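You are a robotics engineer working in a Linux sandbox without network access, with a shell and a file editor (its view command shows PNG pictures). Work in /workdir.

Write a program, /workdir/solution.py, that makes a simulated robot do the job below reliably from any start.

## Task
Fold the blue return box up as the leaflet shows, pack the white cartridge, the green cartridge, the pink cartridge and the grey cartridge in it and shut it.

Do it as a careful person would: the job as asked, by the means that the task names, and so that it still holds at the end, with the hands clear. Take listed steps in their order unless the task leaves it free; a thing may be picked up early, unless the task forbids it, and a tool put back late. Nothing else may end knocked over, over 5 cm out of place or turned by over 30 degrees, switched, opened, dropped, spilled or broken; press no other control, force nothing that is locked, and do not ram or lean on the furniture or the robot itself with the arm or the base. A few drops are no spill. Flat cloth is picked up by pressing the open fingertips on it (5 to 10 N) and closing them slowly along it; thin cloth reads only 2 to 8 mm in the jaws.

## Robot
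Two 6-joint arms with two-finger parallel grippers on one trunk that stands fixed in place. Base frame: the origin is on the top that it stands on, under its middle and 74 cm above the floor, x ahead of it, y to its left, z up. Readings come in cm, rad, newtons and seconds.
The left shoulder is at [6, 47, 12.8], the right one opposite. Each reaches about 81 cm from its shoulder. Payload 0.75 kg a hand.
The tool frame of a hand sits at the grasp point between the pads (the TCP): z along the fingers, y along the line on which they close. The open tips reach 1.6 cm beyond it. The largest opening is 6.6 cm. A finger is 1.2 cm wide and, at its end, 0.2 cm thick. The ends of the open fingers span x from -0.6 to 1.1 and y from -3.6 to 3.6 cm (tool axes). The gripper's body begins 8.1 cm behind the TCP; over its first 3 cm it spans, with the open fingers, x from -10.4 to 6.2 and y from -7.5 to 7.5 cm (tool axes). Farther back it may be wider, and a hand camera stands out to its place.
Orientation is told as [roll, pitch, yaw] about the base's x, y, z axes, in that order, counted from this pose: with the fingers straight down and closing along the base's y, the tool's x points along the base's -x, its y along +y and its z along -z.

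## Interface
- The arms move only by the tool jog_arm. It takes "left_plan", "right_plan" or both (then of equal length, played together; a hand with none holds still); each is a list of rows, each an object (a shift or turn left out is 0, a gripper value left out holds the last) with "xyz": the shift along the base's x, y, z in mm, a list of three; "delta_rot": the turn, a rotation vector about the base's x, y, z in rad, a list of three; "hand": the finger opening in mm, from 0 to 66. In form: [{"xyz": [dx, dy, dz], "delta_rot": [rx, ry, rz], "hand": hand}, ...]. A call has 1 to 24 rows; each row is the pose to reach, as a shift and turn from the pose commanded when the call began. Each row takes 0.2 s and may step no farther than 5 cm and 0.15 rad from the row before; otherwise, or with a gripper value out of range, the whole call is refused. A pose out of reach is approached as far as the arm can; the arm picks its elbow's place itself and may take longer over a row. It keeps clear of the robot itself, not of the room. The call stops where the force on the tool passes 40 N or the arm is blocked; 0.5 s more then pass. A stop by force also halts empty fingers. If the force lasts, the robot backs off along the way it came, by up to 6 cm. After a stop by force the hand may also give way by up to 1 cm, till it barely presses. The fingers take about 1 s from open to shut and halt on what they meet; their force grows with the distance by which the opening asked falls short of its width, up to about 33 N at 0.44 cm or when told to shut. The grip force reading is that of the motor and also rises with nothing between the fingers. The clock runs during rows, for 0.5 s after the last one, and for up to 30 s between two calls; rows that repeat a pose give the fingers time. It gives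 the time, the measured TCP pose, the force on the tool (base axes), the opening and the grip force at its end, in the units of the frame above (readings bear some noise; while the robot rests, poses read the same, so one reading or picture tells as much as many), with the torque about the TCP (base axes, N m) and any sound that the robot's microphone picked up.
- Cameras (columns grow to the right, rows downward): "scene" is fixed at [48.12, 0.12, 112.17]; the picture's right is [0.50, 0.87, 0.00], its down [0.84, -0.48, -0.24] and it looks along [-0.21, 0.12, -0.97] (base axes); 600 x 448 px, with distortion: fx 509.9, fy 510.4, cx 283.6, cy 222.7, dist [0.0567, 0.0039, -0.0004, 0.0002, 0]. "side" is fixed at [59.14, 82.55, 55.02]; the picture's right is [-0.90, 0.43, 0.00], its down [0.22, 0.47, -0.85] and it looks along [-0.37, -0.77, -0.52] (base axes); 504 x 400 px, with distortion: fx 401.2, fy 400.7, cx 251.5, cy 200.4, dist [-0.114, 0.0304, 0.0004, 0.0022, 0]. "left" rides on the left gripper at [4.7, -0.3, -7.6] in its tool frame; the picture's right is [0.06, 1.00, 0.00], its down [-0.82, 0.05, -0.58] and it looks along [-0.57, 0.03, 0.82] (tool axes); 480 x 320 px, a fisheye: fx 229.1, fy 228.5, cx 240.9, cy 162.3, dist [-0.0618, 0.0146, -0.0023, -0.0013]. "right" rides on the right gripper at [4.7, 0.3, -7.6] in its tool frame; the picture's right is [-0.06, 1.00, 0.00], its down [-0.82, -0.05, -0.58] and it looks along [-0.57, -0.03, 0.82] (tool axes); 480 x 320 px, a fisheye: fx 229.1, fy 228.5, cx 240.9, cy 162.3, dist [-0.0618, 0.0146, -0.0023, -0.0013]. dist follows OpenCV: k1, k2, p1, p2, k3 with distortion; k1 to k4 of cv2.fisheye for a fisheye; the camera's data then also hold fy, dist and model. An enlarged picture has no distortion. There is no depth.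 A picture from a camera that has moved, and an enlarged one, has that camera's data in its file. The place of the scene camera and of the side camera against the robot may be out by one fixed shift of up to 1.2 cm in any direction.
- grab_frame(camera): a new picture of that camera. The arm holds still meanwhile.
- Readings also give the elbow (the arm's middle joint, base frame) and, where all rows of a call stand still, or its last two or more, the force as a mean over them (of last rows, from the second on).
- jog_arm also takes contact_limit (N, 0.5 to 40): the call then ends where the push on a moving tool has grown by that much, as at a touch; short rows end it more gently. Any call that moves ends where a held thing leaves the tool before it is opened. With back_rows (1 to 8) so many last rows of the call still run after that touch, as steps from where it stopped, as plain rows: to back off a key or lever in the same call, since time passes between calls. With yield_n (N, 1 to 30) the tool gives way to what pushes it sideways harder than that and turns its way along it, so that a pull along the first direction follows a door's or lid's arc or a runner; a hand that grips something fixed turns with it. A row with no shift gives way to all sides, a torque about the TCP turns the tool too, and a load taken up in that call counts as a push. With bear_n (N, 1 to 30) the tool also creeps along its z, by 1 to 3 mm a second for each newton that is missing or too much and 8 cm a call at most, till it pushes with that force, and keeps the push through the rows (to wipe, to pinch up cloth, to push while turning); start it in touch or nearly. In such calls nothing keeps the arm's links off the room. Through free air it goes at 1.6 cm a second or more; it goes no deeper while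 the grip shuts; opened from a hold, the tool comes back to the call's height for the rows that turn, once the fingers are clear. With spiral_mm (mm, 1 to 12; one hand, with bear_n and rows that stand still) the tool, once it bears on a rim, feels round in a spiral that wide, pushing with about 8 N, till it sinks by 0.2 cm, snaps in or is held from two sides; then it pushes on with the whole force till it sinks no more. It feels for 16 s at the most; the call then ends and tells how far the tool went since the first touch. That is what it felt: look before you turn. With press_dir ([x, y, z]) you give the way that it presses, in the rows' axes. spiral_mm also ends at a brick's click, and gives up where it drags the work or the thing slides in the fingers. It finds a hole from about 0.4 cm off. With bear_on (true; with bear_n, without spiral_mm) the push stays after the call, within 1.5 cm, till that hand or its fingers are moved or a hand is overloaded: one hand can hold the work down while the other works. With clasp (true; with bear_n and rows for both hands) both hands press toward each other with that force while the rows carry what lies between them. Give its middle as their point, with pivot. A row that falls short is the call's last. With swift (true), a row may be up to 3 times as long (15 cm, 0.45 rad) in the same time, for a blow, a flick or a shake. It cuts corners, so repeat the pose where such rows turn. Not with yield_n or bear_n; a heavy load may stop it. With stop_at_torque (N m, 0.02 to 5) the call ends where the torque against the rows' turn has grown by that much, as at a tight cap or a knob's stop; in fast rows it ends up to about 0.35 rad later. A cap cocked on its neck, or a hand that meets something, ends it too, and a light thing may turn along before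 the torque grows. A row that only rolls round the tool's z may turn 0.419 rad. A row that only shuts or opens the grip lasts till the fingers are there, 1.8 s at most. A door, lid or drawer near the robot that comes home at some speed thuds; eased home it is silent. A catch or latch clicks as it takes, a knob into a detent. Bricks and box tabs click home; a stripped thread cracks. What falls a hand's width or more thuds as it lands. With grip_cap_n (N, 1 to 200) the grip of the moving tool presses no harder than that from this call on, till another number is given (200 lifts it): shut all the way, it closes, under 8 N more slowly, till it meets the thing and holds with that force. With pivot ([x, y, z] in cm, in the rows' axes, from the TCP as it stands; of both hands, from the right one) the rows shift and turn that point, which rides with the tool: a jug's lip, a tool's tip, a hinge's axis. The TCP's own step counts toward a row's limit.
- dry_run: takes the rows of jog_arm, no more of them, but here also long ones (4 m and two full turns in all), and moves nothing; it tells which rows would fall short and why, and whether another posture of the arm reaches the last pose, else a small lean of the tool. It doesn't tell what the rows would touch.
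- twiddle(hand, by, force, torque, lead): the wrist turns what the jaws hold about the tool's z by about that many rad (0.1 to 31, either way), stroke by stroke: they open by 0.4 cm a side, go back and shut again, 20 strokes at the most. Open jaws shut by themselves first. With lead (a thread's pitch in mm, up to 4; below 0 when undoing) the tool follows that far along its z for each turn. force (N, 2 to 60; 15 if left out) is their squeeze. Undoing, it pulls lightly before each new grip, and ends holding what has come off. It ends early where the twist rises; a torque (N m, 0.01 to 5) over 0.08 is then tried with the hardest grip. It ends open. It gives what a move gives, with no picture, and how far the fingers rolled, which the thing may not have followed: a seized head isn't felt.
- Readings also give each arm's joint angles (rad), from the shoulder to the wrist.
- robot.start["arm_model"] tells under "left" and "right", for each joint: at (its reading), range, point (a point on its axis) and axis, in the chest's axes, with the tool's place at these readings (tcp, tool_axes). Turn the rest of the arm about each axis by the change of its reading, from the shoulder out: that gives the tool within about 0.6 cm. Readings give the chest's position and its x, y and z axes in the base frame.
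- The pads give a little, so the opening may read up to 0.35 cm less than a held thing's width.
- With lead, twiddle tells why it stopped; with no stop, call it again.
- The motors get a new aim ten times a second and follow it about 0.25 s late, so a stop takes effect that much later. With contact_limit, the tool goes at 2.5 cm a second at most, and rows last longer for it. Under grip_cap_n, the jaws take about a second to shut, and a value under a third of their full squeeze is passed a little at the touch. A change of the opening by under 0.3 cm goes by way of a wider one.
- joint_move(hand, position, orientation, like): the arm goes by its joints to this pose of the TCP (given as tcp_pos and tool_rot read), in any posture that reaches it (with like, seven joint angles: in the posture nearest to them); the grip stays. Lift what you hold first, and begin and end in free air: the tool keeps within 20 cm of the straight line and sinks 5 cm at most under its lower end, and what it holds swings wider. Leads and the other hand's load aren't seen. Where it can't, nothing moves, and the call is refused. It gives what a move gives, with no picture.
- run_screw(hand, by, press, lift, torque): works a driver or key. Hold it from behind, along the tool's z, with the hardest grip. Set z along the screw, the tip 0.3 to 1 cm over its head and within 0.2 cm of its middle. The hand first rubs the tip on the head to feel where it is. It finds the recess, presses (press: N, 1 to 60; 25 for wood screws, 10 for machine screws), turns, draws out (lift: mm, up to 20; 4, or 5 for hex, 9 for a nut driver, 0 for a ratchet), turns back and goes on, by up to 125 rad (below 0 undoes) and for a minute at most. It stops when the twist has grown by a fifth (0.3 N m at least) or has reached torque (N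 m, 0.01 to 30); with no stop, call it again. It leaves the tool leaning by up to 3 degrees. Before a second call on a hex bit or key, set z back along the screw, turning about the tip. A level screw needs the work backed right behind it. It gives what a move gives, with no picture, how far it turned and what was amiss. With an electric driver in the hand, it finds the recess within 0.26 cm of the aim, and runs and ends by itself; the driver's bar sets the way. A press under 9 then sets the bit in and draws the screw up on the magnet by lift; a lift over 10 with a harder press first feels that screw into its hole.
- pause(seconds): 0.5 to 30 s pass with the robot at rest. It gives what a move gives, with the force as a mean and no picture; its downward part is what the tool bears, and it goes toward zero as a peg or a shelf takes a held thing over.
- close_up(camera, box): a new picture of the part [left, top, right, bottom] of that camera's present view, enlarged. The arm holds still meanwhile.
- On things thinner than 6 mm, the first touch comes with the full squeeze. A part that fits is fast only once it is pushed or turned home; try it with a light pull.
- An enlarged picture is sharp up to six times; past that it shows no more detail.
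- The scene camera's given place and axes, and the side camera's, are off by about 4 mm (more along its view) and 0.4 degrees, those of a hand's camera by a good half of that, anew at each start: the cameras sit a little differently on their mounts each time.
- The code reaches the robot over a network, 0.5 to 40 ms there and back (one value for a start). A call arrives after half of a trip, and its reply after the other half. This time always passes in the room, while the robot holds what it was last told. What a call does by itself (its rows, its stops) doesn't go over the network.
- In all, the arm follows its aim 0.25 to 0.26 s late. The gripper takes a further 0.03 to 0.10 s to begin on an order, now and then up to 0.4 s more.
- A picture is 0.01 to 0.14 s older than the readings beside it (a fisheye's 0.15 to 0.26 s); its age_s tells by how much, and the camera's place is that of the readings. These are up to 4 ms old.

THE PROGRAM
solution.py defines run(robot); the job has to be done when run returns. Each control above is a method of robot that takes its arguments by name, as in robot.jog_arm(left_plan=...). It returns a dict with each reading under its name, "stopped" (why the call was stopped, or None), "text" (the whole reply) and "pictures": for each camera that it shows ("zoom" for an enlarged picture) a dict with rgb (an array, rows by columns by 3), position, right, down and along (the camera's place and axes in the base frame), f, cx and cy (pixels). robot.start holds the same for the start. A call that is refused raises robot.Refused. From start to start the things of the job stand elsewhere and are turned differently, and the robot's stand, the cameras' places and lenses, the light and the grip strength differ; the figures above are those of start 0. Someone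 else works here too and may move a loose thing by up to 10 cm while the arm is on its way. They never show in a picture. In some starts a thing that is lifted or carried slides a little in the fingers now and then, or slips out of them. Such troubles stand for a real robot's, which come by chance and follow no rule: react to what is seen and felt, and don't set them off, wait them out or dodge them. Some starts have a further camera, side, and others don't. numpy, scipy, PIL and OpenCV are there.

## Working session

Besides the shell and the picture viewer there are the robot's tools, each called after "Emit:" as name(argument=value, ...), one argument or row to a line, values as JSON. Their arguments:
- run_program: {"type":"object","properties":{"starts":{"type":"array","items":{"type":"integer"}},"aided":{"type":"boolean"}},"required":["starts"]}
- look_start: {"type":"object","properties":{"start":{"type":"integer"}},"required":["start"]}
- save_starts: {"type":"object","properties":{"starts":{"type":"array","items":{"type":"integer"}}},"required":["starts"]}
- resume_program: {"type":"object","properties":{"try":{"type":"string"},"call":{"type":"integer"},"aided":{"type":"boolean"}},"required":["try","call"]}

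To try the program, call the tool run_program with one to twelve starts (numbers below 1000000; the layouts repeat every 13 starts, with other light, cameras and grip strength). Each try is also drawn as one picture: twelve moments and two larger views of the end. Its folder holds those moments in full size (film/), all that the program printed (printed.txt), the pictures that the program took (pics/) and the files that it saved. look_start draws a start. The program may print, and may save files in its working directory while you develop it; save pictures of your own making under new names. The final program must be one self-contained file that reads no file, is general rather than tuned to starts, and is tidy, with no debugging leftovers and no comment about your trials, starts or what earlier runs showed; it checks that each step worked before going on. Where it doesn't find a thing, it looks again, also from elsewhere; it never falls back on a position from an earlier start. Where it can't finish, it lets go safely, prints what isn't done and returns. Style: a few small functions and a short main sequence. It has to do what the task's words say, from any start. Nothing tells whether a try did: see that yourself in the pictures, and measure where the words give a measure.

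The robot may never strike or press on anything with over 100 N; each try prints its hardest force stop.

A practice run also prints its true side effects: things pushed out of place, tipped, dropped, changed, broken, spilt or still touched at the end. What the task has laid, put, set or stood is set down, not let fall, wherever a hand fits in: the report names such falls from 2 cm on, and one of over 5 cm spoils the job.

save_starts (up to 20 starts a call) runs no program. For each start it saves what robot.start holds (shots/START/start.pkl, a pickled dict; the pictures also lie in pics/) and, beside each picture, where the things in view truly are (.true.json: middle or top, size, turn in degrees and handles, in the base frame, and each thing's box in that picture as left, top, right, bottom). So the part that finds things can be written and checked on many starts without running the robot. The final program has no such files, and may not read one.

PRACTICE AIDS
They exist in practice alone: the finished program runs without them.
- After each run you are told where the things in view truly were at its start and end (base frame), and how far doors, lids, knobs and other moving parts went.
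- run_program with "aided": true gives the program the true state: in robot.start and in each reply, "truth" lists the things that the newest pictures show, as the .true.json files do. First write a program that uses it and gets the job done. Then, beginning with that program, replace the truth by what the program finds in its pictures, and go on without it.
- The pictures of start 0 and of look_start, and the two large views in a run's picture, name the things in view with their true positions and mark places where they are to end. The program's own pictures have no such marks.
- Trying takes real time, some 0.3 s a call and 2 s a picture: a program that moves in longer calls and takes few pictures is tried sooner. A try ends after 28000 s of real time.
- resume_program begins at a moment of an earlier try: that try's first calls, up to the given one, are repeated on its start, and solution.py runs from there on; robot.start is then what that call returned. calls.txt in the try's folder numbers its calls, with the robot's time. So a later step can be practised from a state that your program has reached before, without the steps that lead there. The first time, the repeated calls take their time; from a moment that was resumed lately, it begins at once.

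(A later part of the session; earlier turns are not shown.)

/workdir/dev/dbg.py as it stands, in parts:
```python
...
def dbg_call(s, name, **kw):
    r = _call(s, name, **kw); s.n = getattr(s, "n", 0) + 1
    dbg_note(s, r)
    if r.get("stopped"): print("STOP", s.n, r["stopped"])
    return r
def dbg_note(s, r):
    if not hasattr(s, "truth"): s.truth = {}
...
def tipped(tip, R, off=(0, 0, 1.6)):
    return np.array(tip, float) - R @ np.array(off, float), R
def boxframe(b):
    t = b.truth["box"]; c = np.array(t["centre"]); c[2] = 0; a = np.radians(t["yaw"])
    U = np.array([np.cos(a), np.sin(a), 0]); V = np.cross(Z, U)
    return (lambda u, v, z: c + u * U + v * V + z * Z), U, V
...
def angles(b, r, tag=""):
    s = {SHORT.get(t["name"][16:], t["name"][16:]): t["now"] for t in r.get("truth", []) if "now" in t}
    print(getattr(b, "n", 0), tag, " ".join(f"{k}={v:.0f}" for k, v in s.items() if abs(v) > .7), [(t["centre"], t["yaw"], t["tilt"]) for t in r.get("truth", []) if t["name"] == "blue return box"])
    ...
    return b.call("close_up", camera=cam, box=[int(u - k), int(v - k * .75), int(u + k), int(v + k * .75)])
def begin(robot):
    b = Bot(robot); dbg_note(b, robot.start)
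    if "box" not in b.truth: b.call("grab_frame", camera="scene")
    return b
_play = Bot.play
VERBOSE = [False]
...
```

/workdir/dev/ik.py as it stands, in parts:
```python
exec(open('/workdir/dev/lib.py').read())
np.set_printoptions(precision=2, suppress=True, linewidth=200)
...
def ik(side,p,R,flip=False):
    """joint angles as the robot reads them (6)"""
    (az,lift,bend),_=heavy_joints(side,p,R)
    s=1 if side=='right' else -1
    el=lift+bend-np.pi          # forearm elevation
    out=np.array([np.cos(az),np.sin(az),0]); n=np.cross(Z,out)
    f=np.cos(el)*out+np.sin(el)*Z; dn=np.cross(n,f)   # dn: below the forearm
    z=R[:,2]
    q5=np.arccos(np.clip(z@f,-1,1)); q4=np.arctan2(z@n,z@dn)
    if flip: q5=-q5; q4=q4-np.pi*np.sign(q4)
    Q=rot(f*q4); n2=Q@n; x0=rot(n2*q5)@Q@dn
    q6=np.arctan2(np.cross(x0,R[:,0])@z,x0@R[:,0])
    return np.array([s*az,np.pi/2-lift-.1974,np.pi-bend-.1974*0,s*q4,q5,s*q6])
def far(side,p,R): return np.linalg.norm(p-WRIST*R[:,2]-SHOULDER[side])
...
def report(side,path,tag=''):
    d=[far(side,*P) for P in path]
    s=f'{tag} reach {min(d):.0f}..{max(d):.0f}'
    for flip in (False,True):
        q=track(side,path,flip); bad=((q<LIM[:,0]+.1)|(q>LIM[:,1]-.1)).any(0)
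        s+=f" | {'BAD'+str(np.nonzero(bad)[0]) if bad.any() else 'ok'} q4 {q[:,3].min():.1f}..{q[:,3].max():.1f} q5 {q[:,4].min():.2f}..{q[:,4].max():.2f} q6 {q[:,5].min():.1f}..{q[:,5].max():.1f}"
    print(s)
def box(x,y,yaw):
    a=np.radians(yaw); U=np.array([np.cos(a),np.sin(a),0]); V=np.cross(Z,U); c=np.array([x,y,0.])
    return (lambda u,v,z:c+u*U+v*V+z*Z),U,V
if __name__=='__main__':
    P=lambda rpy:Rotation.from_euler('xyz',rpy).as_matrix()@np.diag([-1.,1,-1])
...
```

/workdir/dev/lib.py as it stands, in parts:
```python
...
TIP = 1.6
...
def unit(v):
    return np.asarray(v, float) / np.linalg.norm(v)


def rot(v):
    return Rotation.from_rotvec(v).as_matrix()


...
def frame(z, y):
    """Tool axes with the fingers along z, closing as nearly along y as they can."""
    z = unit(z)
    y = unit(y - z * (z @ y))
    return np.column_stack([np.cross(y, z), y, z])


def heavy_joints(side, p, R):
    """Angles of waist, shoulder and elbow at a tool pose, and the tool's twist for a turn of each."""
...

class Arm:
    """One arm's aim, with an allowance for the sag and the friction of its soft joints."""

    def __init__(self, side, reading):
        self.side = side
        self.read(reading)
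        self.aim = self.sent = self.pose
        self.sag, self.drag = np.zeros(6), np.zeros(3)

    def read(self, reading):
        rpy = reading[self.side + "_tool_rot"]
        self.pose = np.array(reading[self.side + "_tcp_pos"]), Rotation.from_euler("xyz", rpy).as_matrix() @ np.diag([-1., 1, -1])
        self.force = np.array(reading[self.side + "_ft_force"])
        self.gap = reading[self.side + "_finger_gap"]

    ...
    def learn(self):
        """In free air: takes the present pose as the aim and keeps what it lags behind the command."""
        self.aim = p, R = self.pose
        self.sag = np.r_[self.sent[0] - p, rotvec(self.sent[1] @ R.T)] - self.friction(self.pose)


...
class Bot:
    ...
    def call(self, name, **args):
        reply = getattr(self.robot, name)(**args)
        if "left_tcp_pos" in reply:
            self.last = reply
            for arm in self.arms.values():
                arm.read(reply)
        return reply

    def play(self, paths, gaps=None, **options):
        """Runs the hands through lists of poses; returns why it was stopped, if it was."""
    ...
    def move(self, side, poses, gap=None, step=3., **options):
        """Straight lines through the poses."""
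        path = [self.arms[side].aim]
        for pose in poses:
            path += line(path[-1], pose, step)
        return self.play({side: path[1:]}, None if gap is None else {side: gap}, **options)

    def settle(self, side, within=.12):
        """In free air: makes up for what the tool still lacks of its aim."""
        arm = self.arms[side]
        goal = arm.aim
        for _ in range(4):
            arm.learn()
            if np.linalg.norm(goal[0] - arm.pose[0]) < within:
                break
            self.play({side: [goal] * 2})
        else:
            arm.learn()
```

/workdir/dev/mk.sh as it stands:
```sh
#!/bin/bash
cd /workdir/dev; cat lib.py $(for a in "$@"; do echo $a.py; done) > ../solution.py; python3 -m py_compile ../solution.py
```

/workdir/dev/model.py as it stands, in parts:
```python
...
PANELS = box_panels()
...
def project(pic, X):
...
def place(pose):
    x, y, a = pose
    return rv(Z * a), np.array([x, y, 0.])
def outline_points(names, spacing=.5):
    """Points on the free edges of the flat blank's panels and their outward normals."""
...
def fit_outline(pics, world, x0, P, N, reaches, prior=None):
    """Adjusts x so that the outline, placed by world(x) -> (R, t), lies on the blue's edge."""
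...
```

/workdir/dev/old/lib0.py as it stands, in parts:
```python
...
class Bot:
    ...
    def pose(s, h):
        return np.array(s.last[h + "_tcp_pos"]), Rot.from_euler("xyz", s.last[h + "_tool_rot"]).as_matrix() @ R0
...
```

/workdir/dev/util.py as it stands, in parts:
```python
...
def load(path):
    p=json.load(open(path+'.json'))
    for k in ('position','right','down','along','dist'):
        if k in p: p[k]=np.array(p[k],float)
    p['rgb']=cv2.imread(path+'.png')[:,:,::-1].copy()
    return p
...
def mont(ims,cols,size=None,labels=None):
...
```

```bash
cd /workdir; sed -i 's/np.pi-bend-.1974\*0/np.pi-bend+.1974/' dev/ik.py; cat > dev/k1.py <<'E'
exec(open('/workdir/dev/ik.py').read().split("if __name__")[0])
def fork(B,U,V,s,w,e=32):
    """s: side of u, w: +1 back wall, -1 front"""
    e=np.radians(e); z=-s*U*np.cos(e)-Z*np.sin(e); up=unit(Z-z*(z@Z)); path=[]
    def R(t):
        mount=np.cos(t)*w*V+np.sin(t)*up; return np.column_stack([-mount,np.cross(z,-mount),z])
    path.append((B(s*18.5,w*9.6,0)+3.3*up-1.6*z,R(0)))
    for t in np.radians(np.arange(0,171,10)):
        path.append((B(s*12.5,w*(6.65+4.5*np.cos(t)),.15+4.5*np.sin(t))-1.6*z,R(t)))
    return path
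for c in [(27,-6,90),(28,-2,90),(27,-6,100),(27,-6,110),(27,-2,100)]:
    print(c)
    for w in (1,-1): report('right',fork(*box(*c),-1,w),'  R w%+d'%w)
for c in [(27,-12,90),(27,-12,80),(27,-12,70)]:
    print(c)
    for w in (1,-1): report('left',fork(*box(*c),1,w),'  L w%+d'%w)
E
python3 dev/k1.py
```

```text
(27, -6, 90)
  R w+1 reach 13..21 | BAD[5] q4 1.8..2.3 q5 0.79..0.93 q6 1.7..4.9 | ok q4 -1.3..-0.8 q5 -0.93..-0.79 q6 -1.5..1.8
  R w-1 reach 25..34 | BAD[5] q4 1.4..1.7 q5 0.90..1.01 q6 -4.1..-0.9 | ok q4 -1.7..-1.4 q5 -1.01..-0.90 q6 -0.9..2.2
(28, -2, 90)
  R w+1 reach 16..24 | BAD[5] q4 1.9..2.4 q5 0.73..0.86 q6 1.7..5.0 | ok q4 -1.2..-0.7 q5 -0.86..-0.73 q6 -1.4..1.8
  R w-1 reach 28..36 | BAD[5] q4 1.5..1.8 q5 0.84..0.95 q6 -4.0..-0.8 | ok q4 -1.7..-1.4 q5 -0.95..-0.84 q6 -0.9..2.3
(27, -6, 100)
  R w+1 reach 18..26 | BAD[5] q4 1.4..1.8 q5 0.94..1.02 q6 1.8..5.0 | ok q4 -1.7..-1.4 q5 -1.02..-0.94 q6 -1.3..1.9
  R w-1 reach 31..39 | BAD[5] q4 1.2..1.4 q5 1.00..1.12 q6 -3.9..-0.8 | ok q4 -1.9..-1.7 q5 -1.12..-1.00 q6 -0.8..2.4
(27, -6, 110)
  R w+1 reach 23..32 | BAD[5] q4 1.2..1.4 q5 1.03..1.14 q6 1.9..5.1 | ok q4 -2.0..-1.7 q5 -1.14..-1.03 q6 -1.2..2.0
  R w-1 reach 36..45 | BAD[5] q4 1.1..1.2 q5 1.11..1.26 q6 -3.8..-0.7 | ok q4 -2.0..-1.9 q5 -1.26..-1.11 q6 -0.7..2.5
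(27, -2, 100)
  R w+1 reach 20..28 | BAD[5] q4 1.6..1.9 q5 0.87..0.95 q6 1.8..5.1 | ok q4 -1.6..-1.2 q5 -0.95..-0.87 q6 -1.3..1.9
  R w-1 reach 32..41 | BAD[5] q4 1.3..1.5 q5 0.94..1.07 q6 -3.9..-0.7 | ok q4 -1.9..-1.6 q5 -1.07..-0.94 q6 -0.8..2.4
(27, -12, 90)
  L w+1 reach 27..34 | BAD[5] q4 2.1..2.6 q5 0.50..0.60 q6 1.8..5.1 | ok q4 -1.0..-0.5 q5 -0.60..-0.50 q6 -1.3..2.0
  L w-1 reach 37..43 | BAD[5] q4 1.6..2.0 q5 0.61..0.73 q6 -3.9..-0.6 | ok q4 -1.5..-1.2 q5 -0.73..-0.61 q6 -0.7..2.5
(27, -12, 80)
  L w+1 reach 29..37 | BAD[5] q4 1.7..2.1 q5 0.65..0.73 q6 2.1..5.3 | ok q4 -1.4..-1.0 q5 -0.73..-0.65 q6 -1.1..2.2
  L w-1 reach 41..48 | BAD[5] q4 1.3..1.6 q5 0.76..0.90 q6 -3.7..-0.5 | ok q4 -1.8..-1.5 q5 -0.90..-0.76 q6 -0.5..2.7
(27, -12, 70)
  L w+1 reach 33..42 | BAD[5] q4 1.4..1.7 q5 0.82..0.89 q6 2.2..5.4 | ok q4 -1.7..-1.4 q5 -0.89..-0.82 q6 -0.9..2.3
  L w-1 reach 46..54 | BAD[5] q4 1.2..1.4 q5 0.93..1.09 q6 -3.5..-0.3 | ok q4 -2.0..-1.8 q5 -1.09..-0.93 q6 -0.4..2.8
```

```bash
cd /workdir; python3 - <<'E'
s=open('dev/lib.py').read()
s=s.replace('''class Arm:
''','''def posture(side, p, R, raised):
    """Joint angles at a tool pose, with the wrist bent up (raised) or down."""
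    (waist, lift, bend), _ = heavy_joints(side, p, R)
    out = np.array([np.cos(waist), np.sin(waist), 0])
    along = -np.cos(lift + bend) * out - np.sin(lift + bend) * Z
    across = np.cross(Z, out)
    below = np.cross(across, along)
    way = -1 if raised else 1
    pitch = way * np.arccos(R[:, 2] @ along)
    swivel = np.arctan2(way * R[:, 2] @ across, way * R[:, 2] @ below)
    x = rot(along * swivel) @ rot(across * pitch) @ below
    roll = np.arctan2(np.cross(x, R[:, 0]) @ R[:, 2], x @ R[:, 0])
    s = 1 if side == "right" else -1
    return [s * waist, np.pi / 2 - lift - .1974, 0, np.pi - bend + .1974, s * swivel, pitch, s * roll]


class Arm:
''')
s=s.replace('''    def settle(self''','''    def swing(self, side, pose, raised=False):
        """By the joints, through free air."""
        arm, (p, R) = self.arms[side], pose
        rpy = Rotation.from_matrix(R @ np.diag([-1., 1, -1])).as_euler("xyz")
        before = heavy_joints(side, *arm.aim)[0]
        self.call("joint_move", hand=side, position=p.tolist(), orientation=rpy.tolist(), like=posture(side, p, R, raised))
        arm.sent, arm.drag = pose, np.sign(heavy_joints(side, p, R)[0] - before)
        arm.learn()

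    def settle(self''')
s=s.replace('''            if np.linalg.norm(goal[0] - arm.pose[0]) < within:''','''            if np.linalg.norm(goal[0] - arm.pose[0]) < within or "out of reach" in self.last["text"]:''')
open('dev/lib.py','w').write(s)
s=open('dev/dbg.py').read()
s=s.replace('''    return r
def dbg_note''','''    for l in r.get("text", "").split("\\n"):
        if "reach" in l or "short" in l or "sound" in l or "heard" in l: print("  !", s.n, l[:200])
    return r
def dbg_note''')
open('dev/dbg.py','w').write(s)
E
cat > dev/e14.py <<'E'
def tilted(inward, deg, closing=None):
    t = np.radians(deg)
    return frame(inward * np.sin(t) - Z * np.cos(t), closing)
def rolled(z, mount):
    z = unit(z); x = -unit(mount - z * (z @ mount)); return np.column_stack([x, np.cross(z, x), z])
def run(robot):
    b = begin(robot); B, U, V = boxframe(b); VERBOSE[0] = True
    L, h = "left", "right"
    R = rolled(-Z + .45 * U, -V)
    b.swing(h, tipped(B(0, 0, 15), R)); print(b.last["right_joint angles"], b.last["t"])
    b.move(h, [tipped(B(0, 0, 2), R)], gap=6.6); b.settle(h)
    b.move(h, [tipped(B(0, 0, -.6), R)], step=.5)
    b.move(h, [tipped([27, -14, -.6], rolled(-Z + .45 * Y, X))], step=.7)
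    b.move(h, [tipped([27, -14, 5], rolled(-Z + .45 * Y, X))]); angles(b, b.call("grab_frame", camera="scene")); B, U, V = boxframe(b)
    R = rolled(-Z + 1.1 * U, -Z)
    R = rolled(-Z + 1.1 * U, Z)
    b.swing(h, tipped(B(-8.5, -4, 12), R), True); print(b.last["right_joint angles"], b.last["t"])
    b.move(h, [tipped(B(-8.5, -4, 2), R)], gap=3.5); b.settle(h)
    b.move(h, [tipped(B(-8.5, -4, -.4), R)], step=.5)
    angles(b, b.call("grab_frame", camera="scene")); B, U, V = boxframe(b)
    e = np.radians(32); z = -U * np.cos(e) - Z * np.sin(e); R = rolled(z, V); low = -np.sign(R[2, 1])
    T = lambda u, v, z, g=6.6: tipped(B(u, v, z), R, (.25, low * g / 2, 1.6))
    v = 9.4
    b.swing(L, T(18, v, 14), True); print(b.last["left_joint angles"], b.last["t"])
    b.move(L, [T(17.8, v, 1.5)], gap=6.6); b.settle(L)
    b.move(L, [T(17.8, v, -.5)], step=.4)
    b.move(L, [T(16.4, v, -.5)], step=.3)
    b.play({L: [b.arms[L].aim] * 6}, {L: np.linspace(5.5, .3, 6)})
    angles(b, b.call("grab_frame", camera="left"), "closed")
    b.move(L, [T(14.6, v, 3.6, .3)], step=.4); angles(b, b.call("grab_frame", camera="left"), "more")
    b.move(L, [T(19, v, 4.4, .3)], step=1); angles(b, b.call("grab_frame", camera="left"), "off")
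E
dev/mk.sh dbg e14
```

```text
(no output)
```

Emit:
run_program(
  starts=[1],
  aided=true,
)

```text
start 1: the program ran to its end; ended at 36 s after 27 calls; force stops 1, the hardest at 40 N; side effects: filter box is still touched; picture: runs/019_start1/film.png
truly, at the start (base frame, cm): blue return box middle [24.1, -5.6, 0.2], turned 91.0 degrees; white cartridge middle [12.6, 25.0, 1.5], turned -71.0 degrees; blue return box inside top [23.7, -5.6, 0.3], turned 91.0 degrees; green cartridge middle [19.0, 26.8, 1.5], turned -77.0 degrees; pink cartridge middle [25.5, 28.7, 1.5], turned -71.0 degrees; grey cartridge middle [31.9, 30.5, 1.5], turned -77.0 degrees; blue return box left inner wall middle [24.7, -26.5, 0.2], turned to 0.0 degrees (shut 90.0, open 0.0); small filter tray middle [22.3, 27.8, 0.6], turned -74.0 degrees; blue return box left wall top middle [24.6, -23.0, 0.2], turned to 0.0 degrees (shut 90.0, open 0.0); blue return box left front ear middle [34.1, -18.8, 0.2], turned to -0.0 degrees (shut 90.0, open 0.0); blue return box left outer wall middle [24.5, -19.6, 0.2], turned to 0.0 degrees (shut 90.0, open 0.0); blue return box right inner wall middle [23.6, 15.4, 0.2], turned to 0.0 degrees (shut 90.0, open 0.0); blue return box left back ear middle [14.8, -19.3, 0.2], turned to 0.0 degrees (shut 90.0, open 0.0); blue return box right wall top middle [23.7, 11.9, 0.2], turned to 0.0 degrees (shut 90.0, open 0.0); blue return box right front ear middle [33.5, 8.2, 0.2], turned to -0.0 degrees (shut 90.0, open 0.0)
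truly, at the end (base frame, cm): blue return box middle [27.4, -12.1, 0.2], turned 89.0 degrees; white cartridge middle [12.6, 25.0, 1.5], turned -71.0 degrees; blue return box inside top [27.0, -12.1, 0.3], turned 89.0 degrees; green cartridge middle [19.0, 26.8, 1.5], turned -77.0 degrees; pink cartridge middle [25.5, 28.7, 1.5], turned -71.0 degrees; grey cartridge middle [31.9, 30.5, 1.5], turned -77.0 degrees; blue return box left front ear middle [36.9, -25.7, 0.2], turned to 0.2 degrees (shut 90.0, open 0.0); blue return box left outer wall middle [27.2, -26.1, 0.2], turned to 0.0 degrees (shut 90.0, open 0.0); blue return box right back ear middle [17.9, 1.5, 0.2], turned to 0.0 degrees (shut 90.0, open 0.0); blue return box left wall top middle [27.2, -29.5, 0.2], turned to -0.0 degrees (shut 90.0, open 0.0); blue return box front wall middle [37.2, -12.2, 0.2], turned to 0.2 degrees (shut 90.0, open 0.0); blue return box right inner wall middle [27.7, 8.9, 0.2], turned to 0.0 degrees (shut 90.0, open 0.0); blue return box right wall top middle [27.6, 5.4, 0.2], turned to -0.1 degrees (shut 90.0, open 0.0); blue return box left inner wall middle [27.1, -33.0, 0.2], turned to -0.0 degrees (shut 90.0, open 0.0); blue return box right outer wall middle [27.6, 1.9, 0.2], turned to 0.0 degrees (shut 90.0, open 0.0); blue return box right lid wing middle [8.0, 0.2, 0.2], turned to 0.2 degrees (shut 90.0, open 0.0)
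truly, parts that move: blue return box left inner wall turns from 90 (shut) to 0 (open) degrees: 0 at the start, 0 to 0 on the way, -0 at the end; blue return box left wall top turns from 90 (shut) to 0 (open) degrees: 0 at the start, 0 to 0 on the way, -0 at the end; blue return box left front ear turns from 90 (shut) to 0 (open) degrees: -0 at the start, -0 to 0.2 on the way, 0.2 at the end; blue return box left outer wall turns from 90 (shut) to 0 (open) degrees: 0 at the start, 0 to 0.7 on the way, 0 at the end; blue return box right inner wall turns from 90 (shut) to 0 (open) degrees: 0 at the start, 0 to 0 on the way, 0 at the end; blue return box left back ear turns from 90 (shut) to 0 (open) degrees: 0 at the start, 0 to 0.2 on the way, 0.2 at the end; blue return box right wall top turns from 90 (shut) to 0 (open) degrees: 0 at the start, -0.1 to 0 on the way, -0.1 at the end; blue return box right front ear turns from 90 (shut) to 0 (open) degrees: -0 at the start, -0 to -0 on the way, 0 at the end
0.06 0.18 0.94] F [1.9 2.9 5.1]
    3 r err [ 0.12 -0.09 -0.11] [ 0.3  0.3 -0.4] drag [-1. -1.  1.] sag [0.5  0.26 0.96] F [ -7.1 -10.5   0.3]
    4 r err [-0.04  0.04 -0.08] [-0.2 -0.4 -0. ] drag [ 1.   -0.55  1.  ] sag [0.38 0.36 1.07] F [-3.4 -8.6 -2.3]
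    5 r err [0.3  0.58 2.43] [ 2.4 -0.6 -0.3] drag [-1. -1. -1.] sag [0.42 0.32 1.15] F [-1.6 -4.1 31.1]
    6 r err [0.39 1.27 2.4 ] [ 2.8 -1.  -0.3] drag [-1.  1. -1.] sag [0.42 0.32 1.15] F [ 4.9 13.6  5.7]
    7 r err [0.29 0.29 0.25] [ 0.5  0.4 -0.3] drag [-1.  1.  1.] sag [0.42 0.32 1.15] F [-0.8 -1.6 -7.3]
8   [([27.3, -11.4, 0.2], 89.0, 0)]
[0.421, -0.091, 0.0, 2.281, -2.086, -0.878, 1.332] 14.9
    10 r err [-0.15 -0.19  0.32] [-0.2 -0.2  0.4] drag [-1. -1. -1.] sag [0.   0.07 0.7 ] F [2.2 1.6 4.7]
    11 r err [-0.12  0.03 -0.14] [ 0.1  0.3 -0. ] drag [ 0.44 -1.    0.87] sag [0.15 0.26 0.37] F [-8.3 -5.8  3.9]
    12 r err [ 0.09  0.11 -0.01] [ 0.1 -0.2  0.2] drag [-0.3  1.   1. ] sag [0.27 0.22 0.51] F [-5.3 -0.3 -3.8]
    13 r err [ 0.02  0.04 -0.1 ] [-0.  -0.1  0. ] drag [-1.  1. -1.] sag [0.18 0.11 0.51] F [ 9.7  4.  -4.6]
    14 r err [0.32 0.3  1.34] [ 1.4 -0.3 -1.2] drag [-1. -1. -1.] sag [0.16 0.07 0.61] F [-0.4  0.8 19.3]
15   [([27.3, -11.4, 0.2], 89.0, 0)]
[1.091, -0.143, 0.0, 2.271, -1.754, -0.414, -0.075] 23.9
    17 l err [-0.22  0.26  0.28] [ 0.5 -0.4 -0.6] drag [-1. -1. -1.] sag [-0.08 -0.06  0.9 ] F [ 1.8 -2.7  5. ]
    18 l err [-0.12 -0.01 -0.3 ] [ 0.2  0.2 -0.1] drag [-0.4 -1.   1. ] sag [ 0.13 -0.31  0.61] F [-5.5  8.6  4.6]
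    19 l err [-0.04 -0.08 -0.02] [-0.2  0.5  0.2] drag [0.64 1.   0.95] sag [ 0.25 -0.3   0.91] F [-0.5  1.9 -9.3]
    20 l err [0.3  0.13 0.95] [-1.3 -0.4  0.2] drag [ 0.83 -1.   -1.  ] sag [ 0.28 -0.21  0.92] F [-3.   9.1 19.7]
STOP 21 stopped in row 5 (left hand): the force on the tool passed its limit at 40 N (the readings are from after the stop); the commanded pose is now the measured one
    21 l err [0.44 0.3  0.99] [-1.3 -0.6  0.6] drag [-1. -1.  1.] sag [ 0.28 -0.21  0.92] F [-0.5 -1.9  0. ]
    22 l err [ 0.14 -0.17  0.25] [-0.9 -0.5 -0.1] drag [-1. -1.  1.] sag [ 0.28 -0.21  0.92] F [-0.5  4.3 -1.6]
23 closed  [([27.4, -12.1, 0.2], 89.0, 0)]
    24 l err [ 0.34 -0.06  0.39] [-1.  -0.7  0.2] drag [-1.  1.  1.] sag [ 0.28 -0.21  0.92] F [ 1.1  2.7 -9.6]
25 more  [([27.4, -12.1, 0.2], 89.0, 0)]
    26 l err [ 0.33 -0.03  0.59] [-1.1 -0.8  0.4] drag [ 1.  1. -1.] sag [ 0.28 -0.21  0.92] F [ 3.2 -9.8 -7.2]
27 off  [([27.4, -12.1, 0.2], 89.0, 0)]
```

```bash
cd /workdir; head -c 600 runs/019_start1/printed.txt; ls runs/019_start1/film runs/019_start1/pics | tr '\n' ' '; cat runs/019_start1/calls.txt | tr '\n' ';'
```

```text
[1.058, 0.08, 0.0, 1.745, 0.246, 0.967, 0.934] 1.9
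    2 r err [-0.44 -0.08 -0.03] [0.2 0.3 0.1] drag [ 1. -1. -1.] sag [0.06 0.18 0.94] F [1.9 2.9 5.1]
    3 r err [ 0.12 -0.09 -0.11] [ 0.3  0.3 -0.4] drag [-1. -1.  1.] sag [0.5  0.26 0.96] F [ -7.1 -10.5   0.3]
    4 r err [-0.04  0.04 -0.08] [-0.2 -0.4 -0. ] drag [ 1.   -0.55  1.  ] sag [0.38 0.36 1.07] F [-3.4 -8.6 -2.3]
    5 r err [0.3  0.58 2.43] [ 2.4 -0.6 -0.3] drag [-1. -1. -1.] sag [0.42 0.32 1.15] F [-1.6 -4.1 31.1]
    6 r err [0.39 1.27 2.4 ] [ 2.8 -1.  -0.3] drag [-1.  1. -1.] sag [0.42 0.32 1.15] F [ 4.9 13.6  5.7]
    7 r err runs/019_start1/film: 00_0s.png 01_5s.png 02_5s.png 03_11s.png 04_11s.png 05_16s.png 06_16s.png 07_21s.png 08_26s.png 09_34s.png 10_34s.png 11_36s.png  runs/019_start1/pics: 000_left.json 000_left.png 000_right.json 000_right.png 000_scene.json 000_scene.png 000_side.json 000_side.png 010_scene.json 010_scene.png 018_scene.json 018_scene.png 028_left.json 028_left.png 030_left.json 030_left.png 032_left.json 032_left.png 1 1.9 s joint_move;2 3.6 s jog_arm;3 4.5 s jog_arm;4 5.5 s jog_arm;5 7.2 s jog_arm;6 10.4 s jog_arm;7 11.3 s jog_arm;8 11.3 s grab_frame;9 14.9 s joint_move;10 16.4 s jog_arm;11 17.3 s jog_arm;12 18.3 s jog_arm;13 19.2 s jog_arm;14 20.8 s jog_arm;15 20.8 s grab_frame;16 23.9 s joint_move;17 25.2 s jog_arm;18 26.1 s jog_arm;19 27.1 s jog_arm;20 28.6 s jog_arm;21 30.5 s jog_arm;22 33.6 s jog_arm;23 33.6 s grab_frame;24 34.5 s jog_arm;25 34.6 s grab_frame;26 36.1 s jog_arm;27 36.1 s grab_frame;
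```

View /workdir/runs/019_start1/film.png

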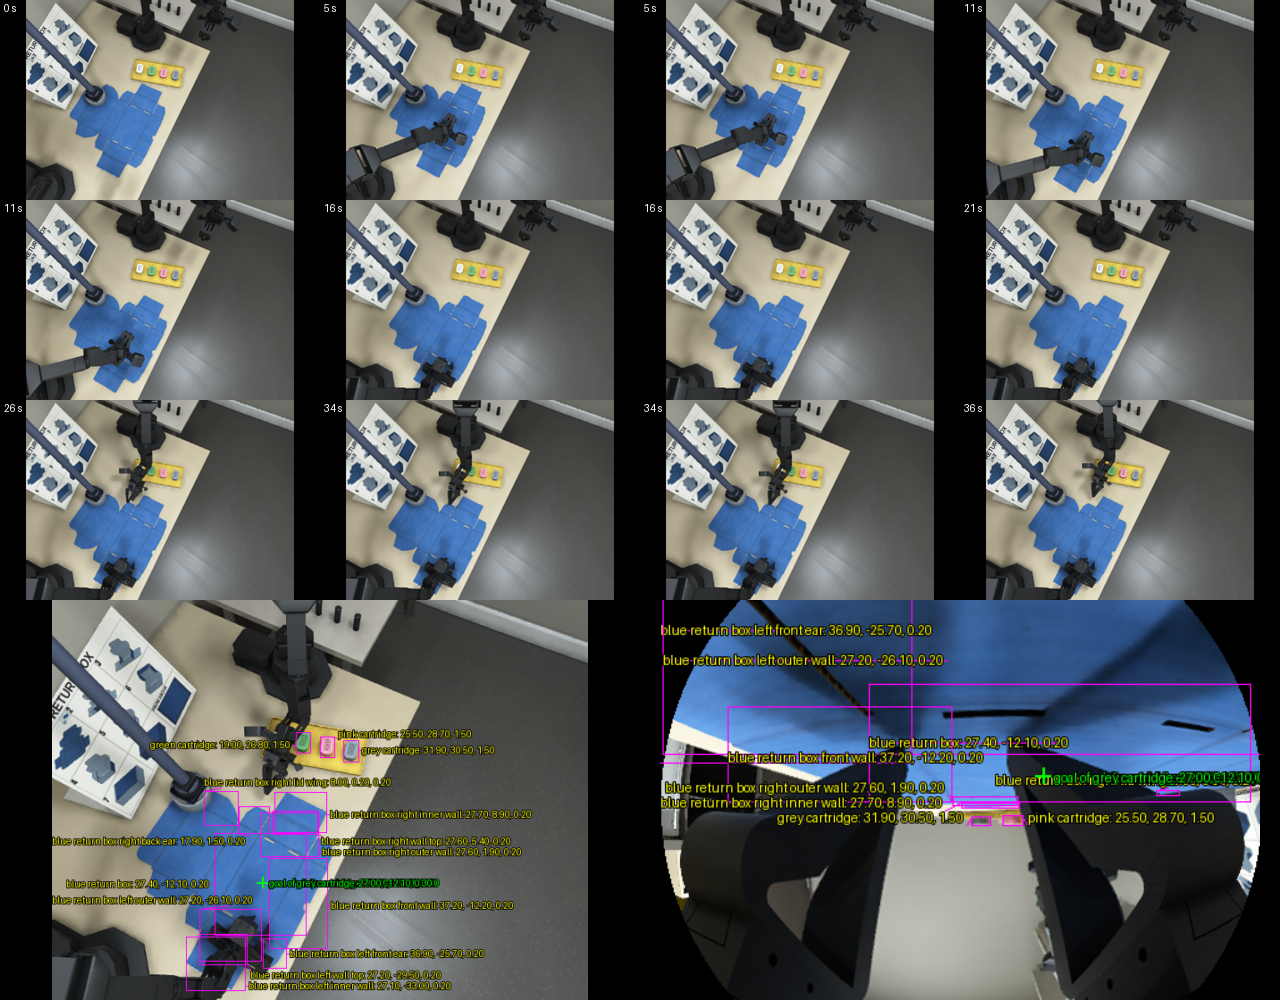

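```bash
cd /workdir; cat dev/t1.py | head -40; cat runs/019_start1/pics/030_left.json; python3 - <<'E'
import cv2
a=[cv2.imread(f'runs/019_start1/pics/{n}_left.png') for n in ('028','032')]
cv2.imwrite('view/a.png',cv2.hconcat(a))
E
```

```text
from util import load, mont
for f in ('lib','kin','model'): exec(open(f'/workdir/dev/{f}.py').read())
import time,glob
for i in range(13):
    S=pickle.load(open(f'/workdir/shots/{i}/start.pkl','rb')); t=[t for t in json.load(open(f'/workdir/shots/{i}/pics/000_scene.true.json'))['things'] if t['name']=='blue return box'][0]
    t0=time.time(); x,n,sc=find_blank(S['pictures']['scene'])
    print(i,x[:2]-t['centre'][:2],round(np.degrees(x[2])-t['yaw'],2),n,round(sc,2),round(time.time()-t0,2))
    if i==2: pose=np.array([*t['centre'][:2],x[2]])
P,N=outline_points(PANELS); R0b,t0b=place(pose); ims=[]
for f in sorted(glob.glob('/workdir/runs/012_start2/pics/*_[lr]*.png'))[2:]:
    p=load(f[:-4]); Rc=np.c_[p['right'],p['down'],p['along']]
    tcp=p['position']+ (p['along']*.82*0+0)
    # tool frame from camera
    side=f.split('_')[-1][:-4]; sg=1 if side=='left' else -1
    Ct=np.c_[[.06*sg,1,0],[-.82,.05*sg,-.58],[-.57,.03*sg,.82]]; Rt=Rc@np.linalg.inv(Ct); tcp=p['position']-Rt@np.array([4.7,-.3*sg,-7.6])
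    def world(x):
        Q=rv(x[3:]).T; return Q@R0b, Q@(t0b-tcp-x[:3])+tcp
    x,n=fit_outline([p],world,np.zeros(6),P,N,(30,20,10,5,3),prior=np.array([.5,.5,.5,.1,.1,.1]))
    print(f[-13:],tcp,'shift',x[:3],'rot',np.degrees(x[3:]),'tool-frame',np.degrees(Rt.T@x[3:]),Rt.T@x[:3],n)
    im=p['rgb'][:,:,::-1].copy()
    for xx,c in ((np.zeros(6),(0,0,255)),(x,(0,255,0))):
        R,t=world(xx)
        for u in project(p,P@R.T+t): cv2.circle(im,tuple(np.round(u).astype(int)),1,c,-1)
    ims.append(im)
cv2.imwrite('/workdir/view/a.png',mont(ims[:8],4,400))
{"position": [23.04, 11.16, 8.61], "right": [0.0417, -0.5153, 0.856], "down": [-0.814, 0.4792, 0.3282], "along": [-0.5793, -0.7105, -0.3995], "f": 229.1, "cx": 240.9, "cy": 162.3, "fy": 228.5, "dist": [-0.0618, 0.0146, -0.0023, -0.0013], "model": "fisheye", "age_s": 0.186}
```

View /workdir/view/a.png

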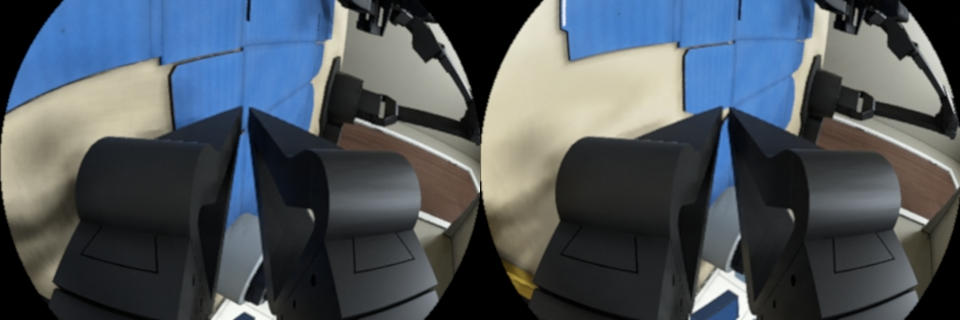

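```bash
cd /workdir; sed -i 's/\brv(/rot(/g' dev/model.py; cat > dev/t2.py <<'E'
import sys,glob; sys.path.insert(0,'/workdir/dev')
from util import load, mont
for f in ('lib','model'): exec(open(f'/workdir/dev/{f}.py').read())
np.set_printoptions(precision=2, suppress=True, linewidth=200)
run,pose=sys.argv[1],eval(sys.argv[2]); pose=(pose[0],pose[1],np.radians(pose[2]))
P,N=outline_points(PANELS,.3); R0b,t0b=place(pose); ims=[]
for n in sys.argv[3:]:
    f=glob.glob(f'/workdir/runs/{run}_*/pics/{n}_[lr]*.png')[0]
    p=load(f[:-4]); Rc=np.c_[p['right'],p['down'],p['along']]
    side=f.split('_')[-1][:-4]; sg=1 if side=='left' else -1
    Ct=np.c_[[.06*sg,1,0],[-.82,.05*sg,-.58],[-.57,.03*sg,.82]]; Rt=Rc@np.linalg.inv(Ct); tcp=p['position']-Rt@np.array([4.7,-.3*sg,-7.6])
    def world(x):
        Q=rot(x[3:]).T; return Q@R0b, Q@(t0b-tcp-x[:3])+tcp
    x,n=fit_outline([p],world,np.zeros(6),P,N,(30,20,10,5,3),prior=np.array([.5,.5,.5,.1,.1,.1]))
    print(f[-13:],tcp,'shift',x[:3],'rot',np.degrees(x[3:]),'tool-frame',np.degrees(Rt.T@x[3:]),Rt.T@x[:3],n)
    im=cv2.resize(p['rgb'][:,:,::-1],None,fx=2,fy=2)
    for xx,c in ((np.zeros(6),(0,0,255)),(x,(0,255,0))):
        R,t=world(xx)
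        for u in project(p,P@R.T+t): cv2.circle(im,tuple(np.round(2*u+.5).astype(int)),1,c,-1)
    for xt in (-.6,0,1.1): cv2.circle(im,tuple(np.round(2*project(p,tcp+Rt@[xt,0,1.6])+.5).astype(int)),2,(0,255,255),-1)
    ims.append(im[:400])
cv2.imwrite('/workdir/view/a.png',mont(ims,1))
E
python3 dev/t2.py 019 '(27.4,-12.1,89)' 028 030 032; python3 -c "
import cv2; a=cv2.imread('view/a.png'); cv2.imwrite('view/a.png',a[800:])"
```

```text
/028_left.png [18.49  4.87  4.37] shift [-0.52  0.95  0.9 ] rot [ 2.53 -0.09 -1.94] tool-frame [ 2.49 -1.69  1.03] [-0.51  0.32 -1.27] 175
/030_left.png [18.25  4.56  4.93] shift [-0.58  0.26 -0.08] rot [ 1.04  0.38 -1.63] tool-frame [ 1.01 -1.61  0.5 ] [-0.58 -0.2  -0.17] 169
/032_left.png [18.31  8.98  5.97] shift [-0.59  0.05 -0.22] rot [ 1.19  0.36 -1.67] tool-frame [ 1.17 -1.63  0.53] [-0.6  -0.2   0.08] 195
```

View /workdir/view/a.png

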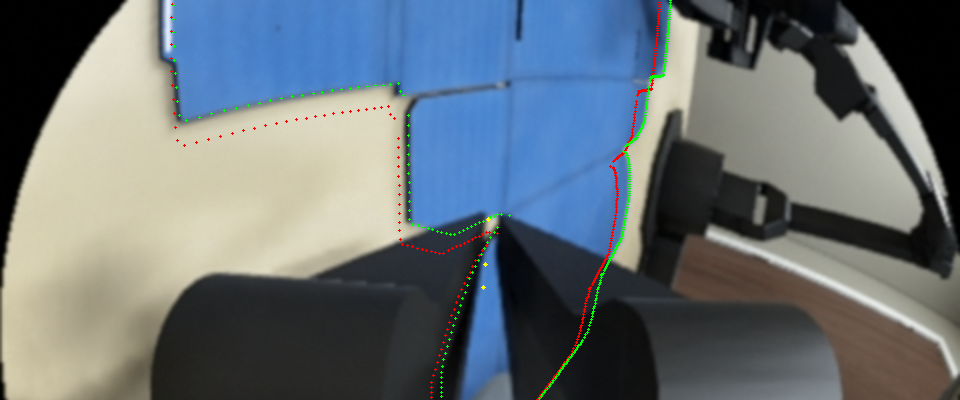

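```bash
cd /workdir
cat > dev/job.py <<'E'


def aimed(along, mount):
    """Tool axes with the fingers along the first direction and the bulky side of the gripper toward the second."""
    z = unit(along)
    x = -unit(mount - z * (z @ mount))
    return np.column_stack([x, np.cross(z, x), z])


def slope(toward, degrees):
    """The direction that dips by so many degrees below a level one."""
    return np.cos(np.radians(degrees)) * toward - np.sin(np.radians(degrees)) * Z


def tip_at(point, R, gap=0., finger=-Z):
    """The tool pose that puts one fingertip (the one on the given side; by default the lower) on a point."""
    side = np.sign(np.round(R[:, 1] @ finger, 1))
    return point - R @ [.25, side * gap / 2, TIP], R


def shifted(pose, by):
    return pose[0] + by, pose[1]


def touch(bot, side, pose, depth):
    """Lowers the tool to about the pose until it rests on something, and presses on by depth."""
    arm = bot.arms[side]
    bot.move(side, [shifted(pose, 1. * Z)], step=.8)
    lag = arm.pose[0][2] - arm.aim[0][2]
    for _ in range(9):
        bot.move(side, [shifted(arm.aim, -.3 * Z)])
        held = arm.pose[0][2] - arm.aim[0][2] - lag
        if held > .22:
            if held < depth - .05:
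                bot.move(side, [shifted(arm.aim, (held - depth) * Z)])
            return arm.pose[0][2] - pose[0][2]


class Box:
    """Where the box lies: u runs along its length, v toward its lid."""

    def __init__(self, x, y, yaw, z=0.):
        self.R, self.origin, self.yaw = rot(Z * yaw), np.array([x, y, z], float), yaw
        self.U, self.V = self.R[:, 0], self.R[:, 1]

    def __call__(self, u, v, z):
        return self.origin + self.R @ [u, v, z]


def seen_by_hand(bot, side, box, flat):
    """The box in the readings of one arm, from its camera's picture of the panels that lie flat."""
    pic, tcp = bot.call("grab_frame", camera=side)["pictures"][side], bot.arms[side].pose[0]

    def world(x):
        Q = rot(x[3:]).T
        return Q @ box.R, Q @ (box.origin - tcp - x[:3]) + tcp
    x, count = fit_outline([pic], world, np.zeros(6), *outline_points(flat, .3), (30, 20, 10, 5, 3), np.array([.5, .5, .3, .1, .1, .1]))
    print("  look", side, x[:3], np.degrees(x[3:]), count)
    return Box(*(box.origin - x[:3])[:2], box.yaw, box.origin[2] - x[2])
E
cat >> dev/dbg.py <<'E'
def true_box(b):
    angles(b, b.call("grab_frame", camera="scene")); t = b.truth["box"]
    return Box(*t["centre"][:2], np.radians(t["yaw"]))
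def where(b, h, box, finger=-Z):
    p, R = b.arms[h].pose
    return ((p + R @ [.25, np.sign(np.round(R[:, 1] @ finger, 1)) * b.arms[h].gap / 2, 1.6] - box.origin) @ box.R).round(2)
def peek(b, h, tag="", box=None):
    angles(b, b.call("grab_frame", camera=h), tag + ("" if box is None else f" {where(b, h, box)} F{b.arms[h].force}"))
E
cat > dev/e14.py <<'E'
def run(robot):
    b = begin(robot); box = true_box(b); U, V = box.U, box.V
    L, h = "left", "right"
    R = aimed(slope(U, 65), Z)
    b.swing(h, tip_at(box(0, 0, 15), R))
    b.move(h, [tip_at(box(0, 0, 3), R)], gap=6.6); b.settle(h)
    print(touch(b, h, tip_at(box(0, 0, .3), R), .8), b.arms[h].force)
    R = aimed(slope(Y, 65), Z)
    b.move(h, [(tip_at(np.array([27, -15, 0]), R)[0] * [1, 1, 0] + b.arms[h].aim[0] * Z, R)], step=.7)
    b.move(h, [shifted(b.arms[h].aim, 6 * Z)]); box = true_box(b); U, V = box.U, box.V
    R = aimed(slope(U, 42), Z)
    b.swing(h, tip_at(box(-8.5, -4, 10), R), True)
    b.move(h, [tip_at(box(-8.5, -4, 3), R)], gap=3.5); b.settle(h)
    print(touch(b, h, tip_at(box(-8.5, -4, .7), R), .8), b.arms[h].force)
    box = true_box(b); U, V = box.U, box.V
    R = aimed(slope(-U, 33), V)
    T = lambda u, v, z, g=6.6: tip_at(box(u, v, z), R, g)
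    v = 9.4
    b.swing(L, T(18, v, 14), True)
    b.move(L, [T(18, v, 3)], gap=6.6); b.settle(L)
    box = seen_by_hand(b, L, box, PANELS)
    print(touch(b, L, T(17.6, v, .25), .35), where(b, L, box), b.arms[L].force)
    b.move(L, [shifted(b.arms[L].aim, -1.2 * U)], step=.3); print(where(b, L, box), b.arms[L].force)
    b.play({L: [b.arms[L].aim] * 6}, {L: np.linspace(5.5, .3, 6)}); peek(b, L, "closed", box)
    b.move(L, [T(14.6, v, 4., .3)], step=.4); peek(b, L, "more", box)
    b.move(L, [T(19, v, 4.4, .3)], step=1); peek(b, L, "off", box)
E
dev/mk.sh model job dbg e14
```

```text
(no output)
```

Emit:
run_program(
  starts=[1],
  aided=true,
)

```text
start 1: the program ran to its end; ended at 50 s after 50 calls; force stops 0; side effects: filter box is still touched; picture: runs/020_start1/film.png
truly, at the start (base frame, cm): blue return box middle [24.1, -5.6, 0.2], turned 91.0 degrees; white cartridge middle [12.6, 25.0, 1.5], turned -71.0 degrees; blue return box inside top [23.7, -5.6, 0.3], turned 91.0 degrees; green cartridge middle [19.0, 26.8, 1.5], turned -77.0 degrees; pink cartridge middle [25.5, 28.7, 1.5], turned -71.0 degrees; grey cartridge middle [31.9, 30.5, 1.5], turned -77.0 degrees; blue return box left inner wall middle [24.7, -26.5, 0.2], turned to 0.0 degrees (shut 90.0, open 0.0); small filter tray middle [22.3, 27.8, 0.6], turned -74.0 degrees; blue return box left wall top middle [24.6, -23.0, 0.2], turned to 0.0 degrees (shut 90.0, open 0.0); blue return box left front ear middle [34.1, -18.8, 0.2], turned to -0.0 degrees (shut 90.0, open 0.0); blue return box left outer wall middle [24.5, -19.6, 0.2], turned to 0.0 degrees (shut 90.0, open 0.0); blue return box right inner wall middle [23.6, 15.4, 0.2], turned to 0.0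 degrees (shut 90.0, open 0.0); blue return box left back ear middle [14.8, -19.3, 0.2], turned to 0.0 degrees (shut 90.0, open 0.0); blue return box right wall top middle [23.7, 11.9, 0.2], turned to 0.0 degrees (shut 90.0, open 0.0); blue return box right front ear middle [33.5, 8.2, 0.2], turned to -0.0 degrees (shut 90.0, open 0.0)
truly, at the end (base frame, cm): blue return box middle [26.9, -14.0, 0.2], turned 92.0 degrees; white cartridge middle [12.6, 25.0, 1.5], turned -71.0 degrees; blue return box inside top [26.5, -14.0, 0.3], turned 92.0 degrees; green cartridge middle [19.0, 26.8, 1.5], turned -77.0 degrees; pink cartridge middle [25.5, 28.7, 1.5], turned -71.0 degrees; grey cartridge middle [31.9, 30.5, 1.5], turned -77.0 degrees; blue return box left outer wall middle [27.5, -28.0, 0.2], turned to 0.0 degrees (shut 90.0, open 0.0); blue return box left front ear middle [37.1, -27.1, 0.2], turned to 0.0 degrees (shut 90.0, open 0.0); blue return box right back ear middle [16.7, -0.9, 0.3], turned to 3.3 degrees (shut 90.0, open 0.0); blue return box right inner wall middle [26.1, 6.9, 0.2], turned to 0.0 degrees (shut 90.0, open 0.0); blue return box front wall middle [36.7, -13.6, 0.2], turned to 0.1 degrees (shut 90.0, open 0.0); blue return box left wall top middle [27.6, -31.5, 0.2], turned to -0.0 degrees (shut 90.0, open 0.0); blue return box right wall top middle [26.2, 3.5, 0.2], turned to 0.0 degrees (shut 90.0, open 0.0); blue return box right outer wall middle [26.4, 0.0, 0.2], turned to 0.0 degrees (shut 90.0, open 0.0); blue return box left inner wall middle [27.8, -34.9, 0.2], turned to -0.0 degrees (shut 90.0, open 0.0); blue return box left back ear middle [17.8, -27.9, 0.2], turned to 0.0 degrees (shut 90.0, open 0.0)
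truly, parts that move: blue return box left inner wall turns from 90 (shut) to 0 (open) degrees: 0 at the start, 0 to 0 on the way, -0 at the end; blue return box left wall top turns from 90 (shut) to 0 (open) degrees: 0 at the start, 0 to 0 on the way, -0 at the end; blue return box left front ear turns from 90 (shut) to 0 (open) degrees: -0 at the start, -0 to -0 on the way, 0 at the end; blue return box left outer wall turns from 90 (shut) to 0 (open) degrees: 0 at the start, 0 to 0 on the way, 0 at the end; blue return box right inner wall turns from 90 (shut) to 0 (open) degrees: 0 at the start, 0 to 0 on the way, 0 at the end; blue return box left back ear turns from 90 (shut) to 0 (open) degrees: 0 at the start, 0 to 0 on the way, 0 at the end; blue return box right wall top turns from 90 (shut) to 0 (open) degrees: 0 at the start, 0 to 0 on the way, 0 at the end; blue return box right front ear turns from 90 (shut) to 0 (open) degrees: -0 at the start, -0 to -0 on the way, -0 at the end
1   [([24.1, -5.6, 0.2], 91.0, 0)]
0.2742529753061851 [ 1.3 -1.4 15.2]
16   [([26.8, -12.6, 0.2], 90.0, 0)]
0.08360482345647835 [ 0.4  0.7 18.8]
30   [([26.8, -12.6, 0.2], 90.0, 0)]
  look left [-0.66  0.18 -0.13] [ 1.01  0.17 -1.01] 294
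0.06195010151075486 [17.71  9.32  0.32] [-1.4  6.1 12.4]
[16.63  9.24  0.35] [-4.  23.8 12.7]
46 closed [14.91  9.74  2.34] F[-5.6 12.1  5.3] be+=19 [([26.9, -14.0, 0.2], 92.0, 0)]
48 more [14.6   9.61  3.71] F[-1.1  2.2 -9.5] be+=3 [([26.9, -14.0, 0.2], 92.0, 0)]
50 off [19.19  9.28  4.09] F[  2.8 -10.2  -6.5] be+=3 [([26.9, -14.0, 0.2], 92.0, 0)]
```

```bash
cd /workdir; head -3 runs/016_start1/calls.txt; tail -2 runs/016_start1/calls.txt; python3 - <<'E'
s=open('dev/dbg.py').read()
s=s.replace('''def begin(robot):
    b = Bot(robot); dbg_note(b, robot.start)
    if "box" not in b.truth: b.call("grab_frame", camera="scene")
    return b
''','''STATES = {}
KEEP = {}
def snap(s):
    STATES[s.n] = {"arms": {h: (a.aim, a.sent, a.sag.copy(), a.drag.copy()) for h, a in s.arms.items()}, "keep": {k: (("Box", *v.origin[:2], v.yaw, v.origin[2]) if isinstance(v, Box) else v) for k, v in KEEP.items()}}
    pickle.dump(STATES, open("state.pkl", "wb"))
def wrap(name):
    f = getattr(Bot, name)
    def g(s, *a, **k):
        r = f(s, *a, **k); snap(s); return r
    setattr(Bot, name, g)
def begin(robot):
    b = Bot(robot); dbg_note(b, robot.start); b.n = 0
    for name in ("play", "swing", "settle"): wrap(name)
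    if RESUME:
        b.n, st = pickle.loads(RESUME)
        for h, a in b.arms.items(): a.aim, a.sent, a.sag, a.drag = st["arms"][h]
        KEEP.update({k: Box(*v[1:]) if isinstance(v, tuple) and isinstance(v[0], str) and v[0] == "Box" else v for k, v in st["keep"].items()})
    return b
''')
open('dev/dbg.py','w').write(s)
E
cat > dev/mk.sh <<'E'
#!/bin/bash
# [R=run:call] mk.sh a b ...
cd /workdir/dev; cat lib.py $(for a in "$@"; do echo $a.py; done) > ../solution.py
if grep -q "def begin" ../solution.py; then python3 - <<'P' >> ../solution.py
import os,glob,pickle
r=os.environ.get('R')
if r:
    run,call=r.split(':'); d=glob.glob(f'/workdir/runs/{run}_*')[0]; S=pickle.load(open(d+'/state.pkl','rb')); k=max(k for k in S if k<=int(call))
    print('RESUME =',pickle.dumps((int(call),S[k])))
else: print('RESUME = None')
P
fi
python3 -m py_compile ../solution.py
E
python3 - <<'E'
s=open('/workdir/dev/e14.py').read()
s=s.replace('''    b.move(L, [T(14.6, v, 4., .3)], step=.4); peek(b, L, "more", box)
    b.move(L, [T(19, v, 4.4, .3)], step=1); peek(b, L, "off", box)
''','''    b.move(L, [shifted(b.arms[L].aim, -1.5 * U + 2.2 * Z)], step=.4); peek(b, L, "more", box)
    b.move(L, [shifted(b.arms[L].aim, 5 * U + .5 * Z)], step=1); peek(b, L, "off", box)
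    b.move(L, [T(19, v, 3)], gap=6.6); b.settle(L)
    KEEP["box"] = box = seen_by_hand(b, L, box, [n for n in PANELS if n != "back ear+"])
    b.move(L, [T(18, v, 2)], gap=6.6); true_box(b)
''')
open('/workdir/dev/e14.py','w').write(s)
E
dev/mk.sh model job dbg e14
```

```text
1 5.2 s jog_arm
2 6.1 s jog_arm
3 7.1 s jog_arm
56 93.1 s pause
57 93.1 s close_up
```

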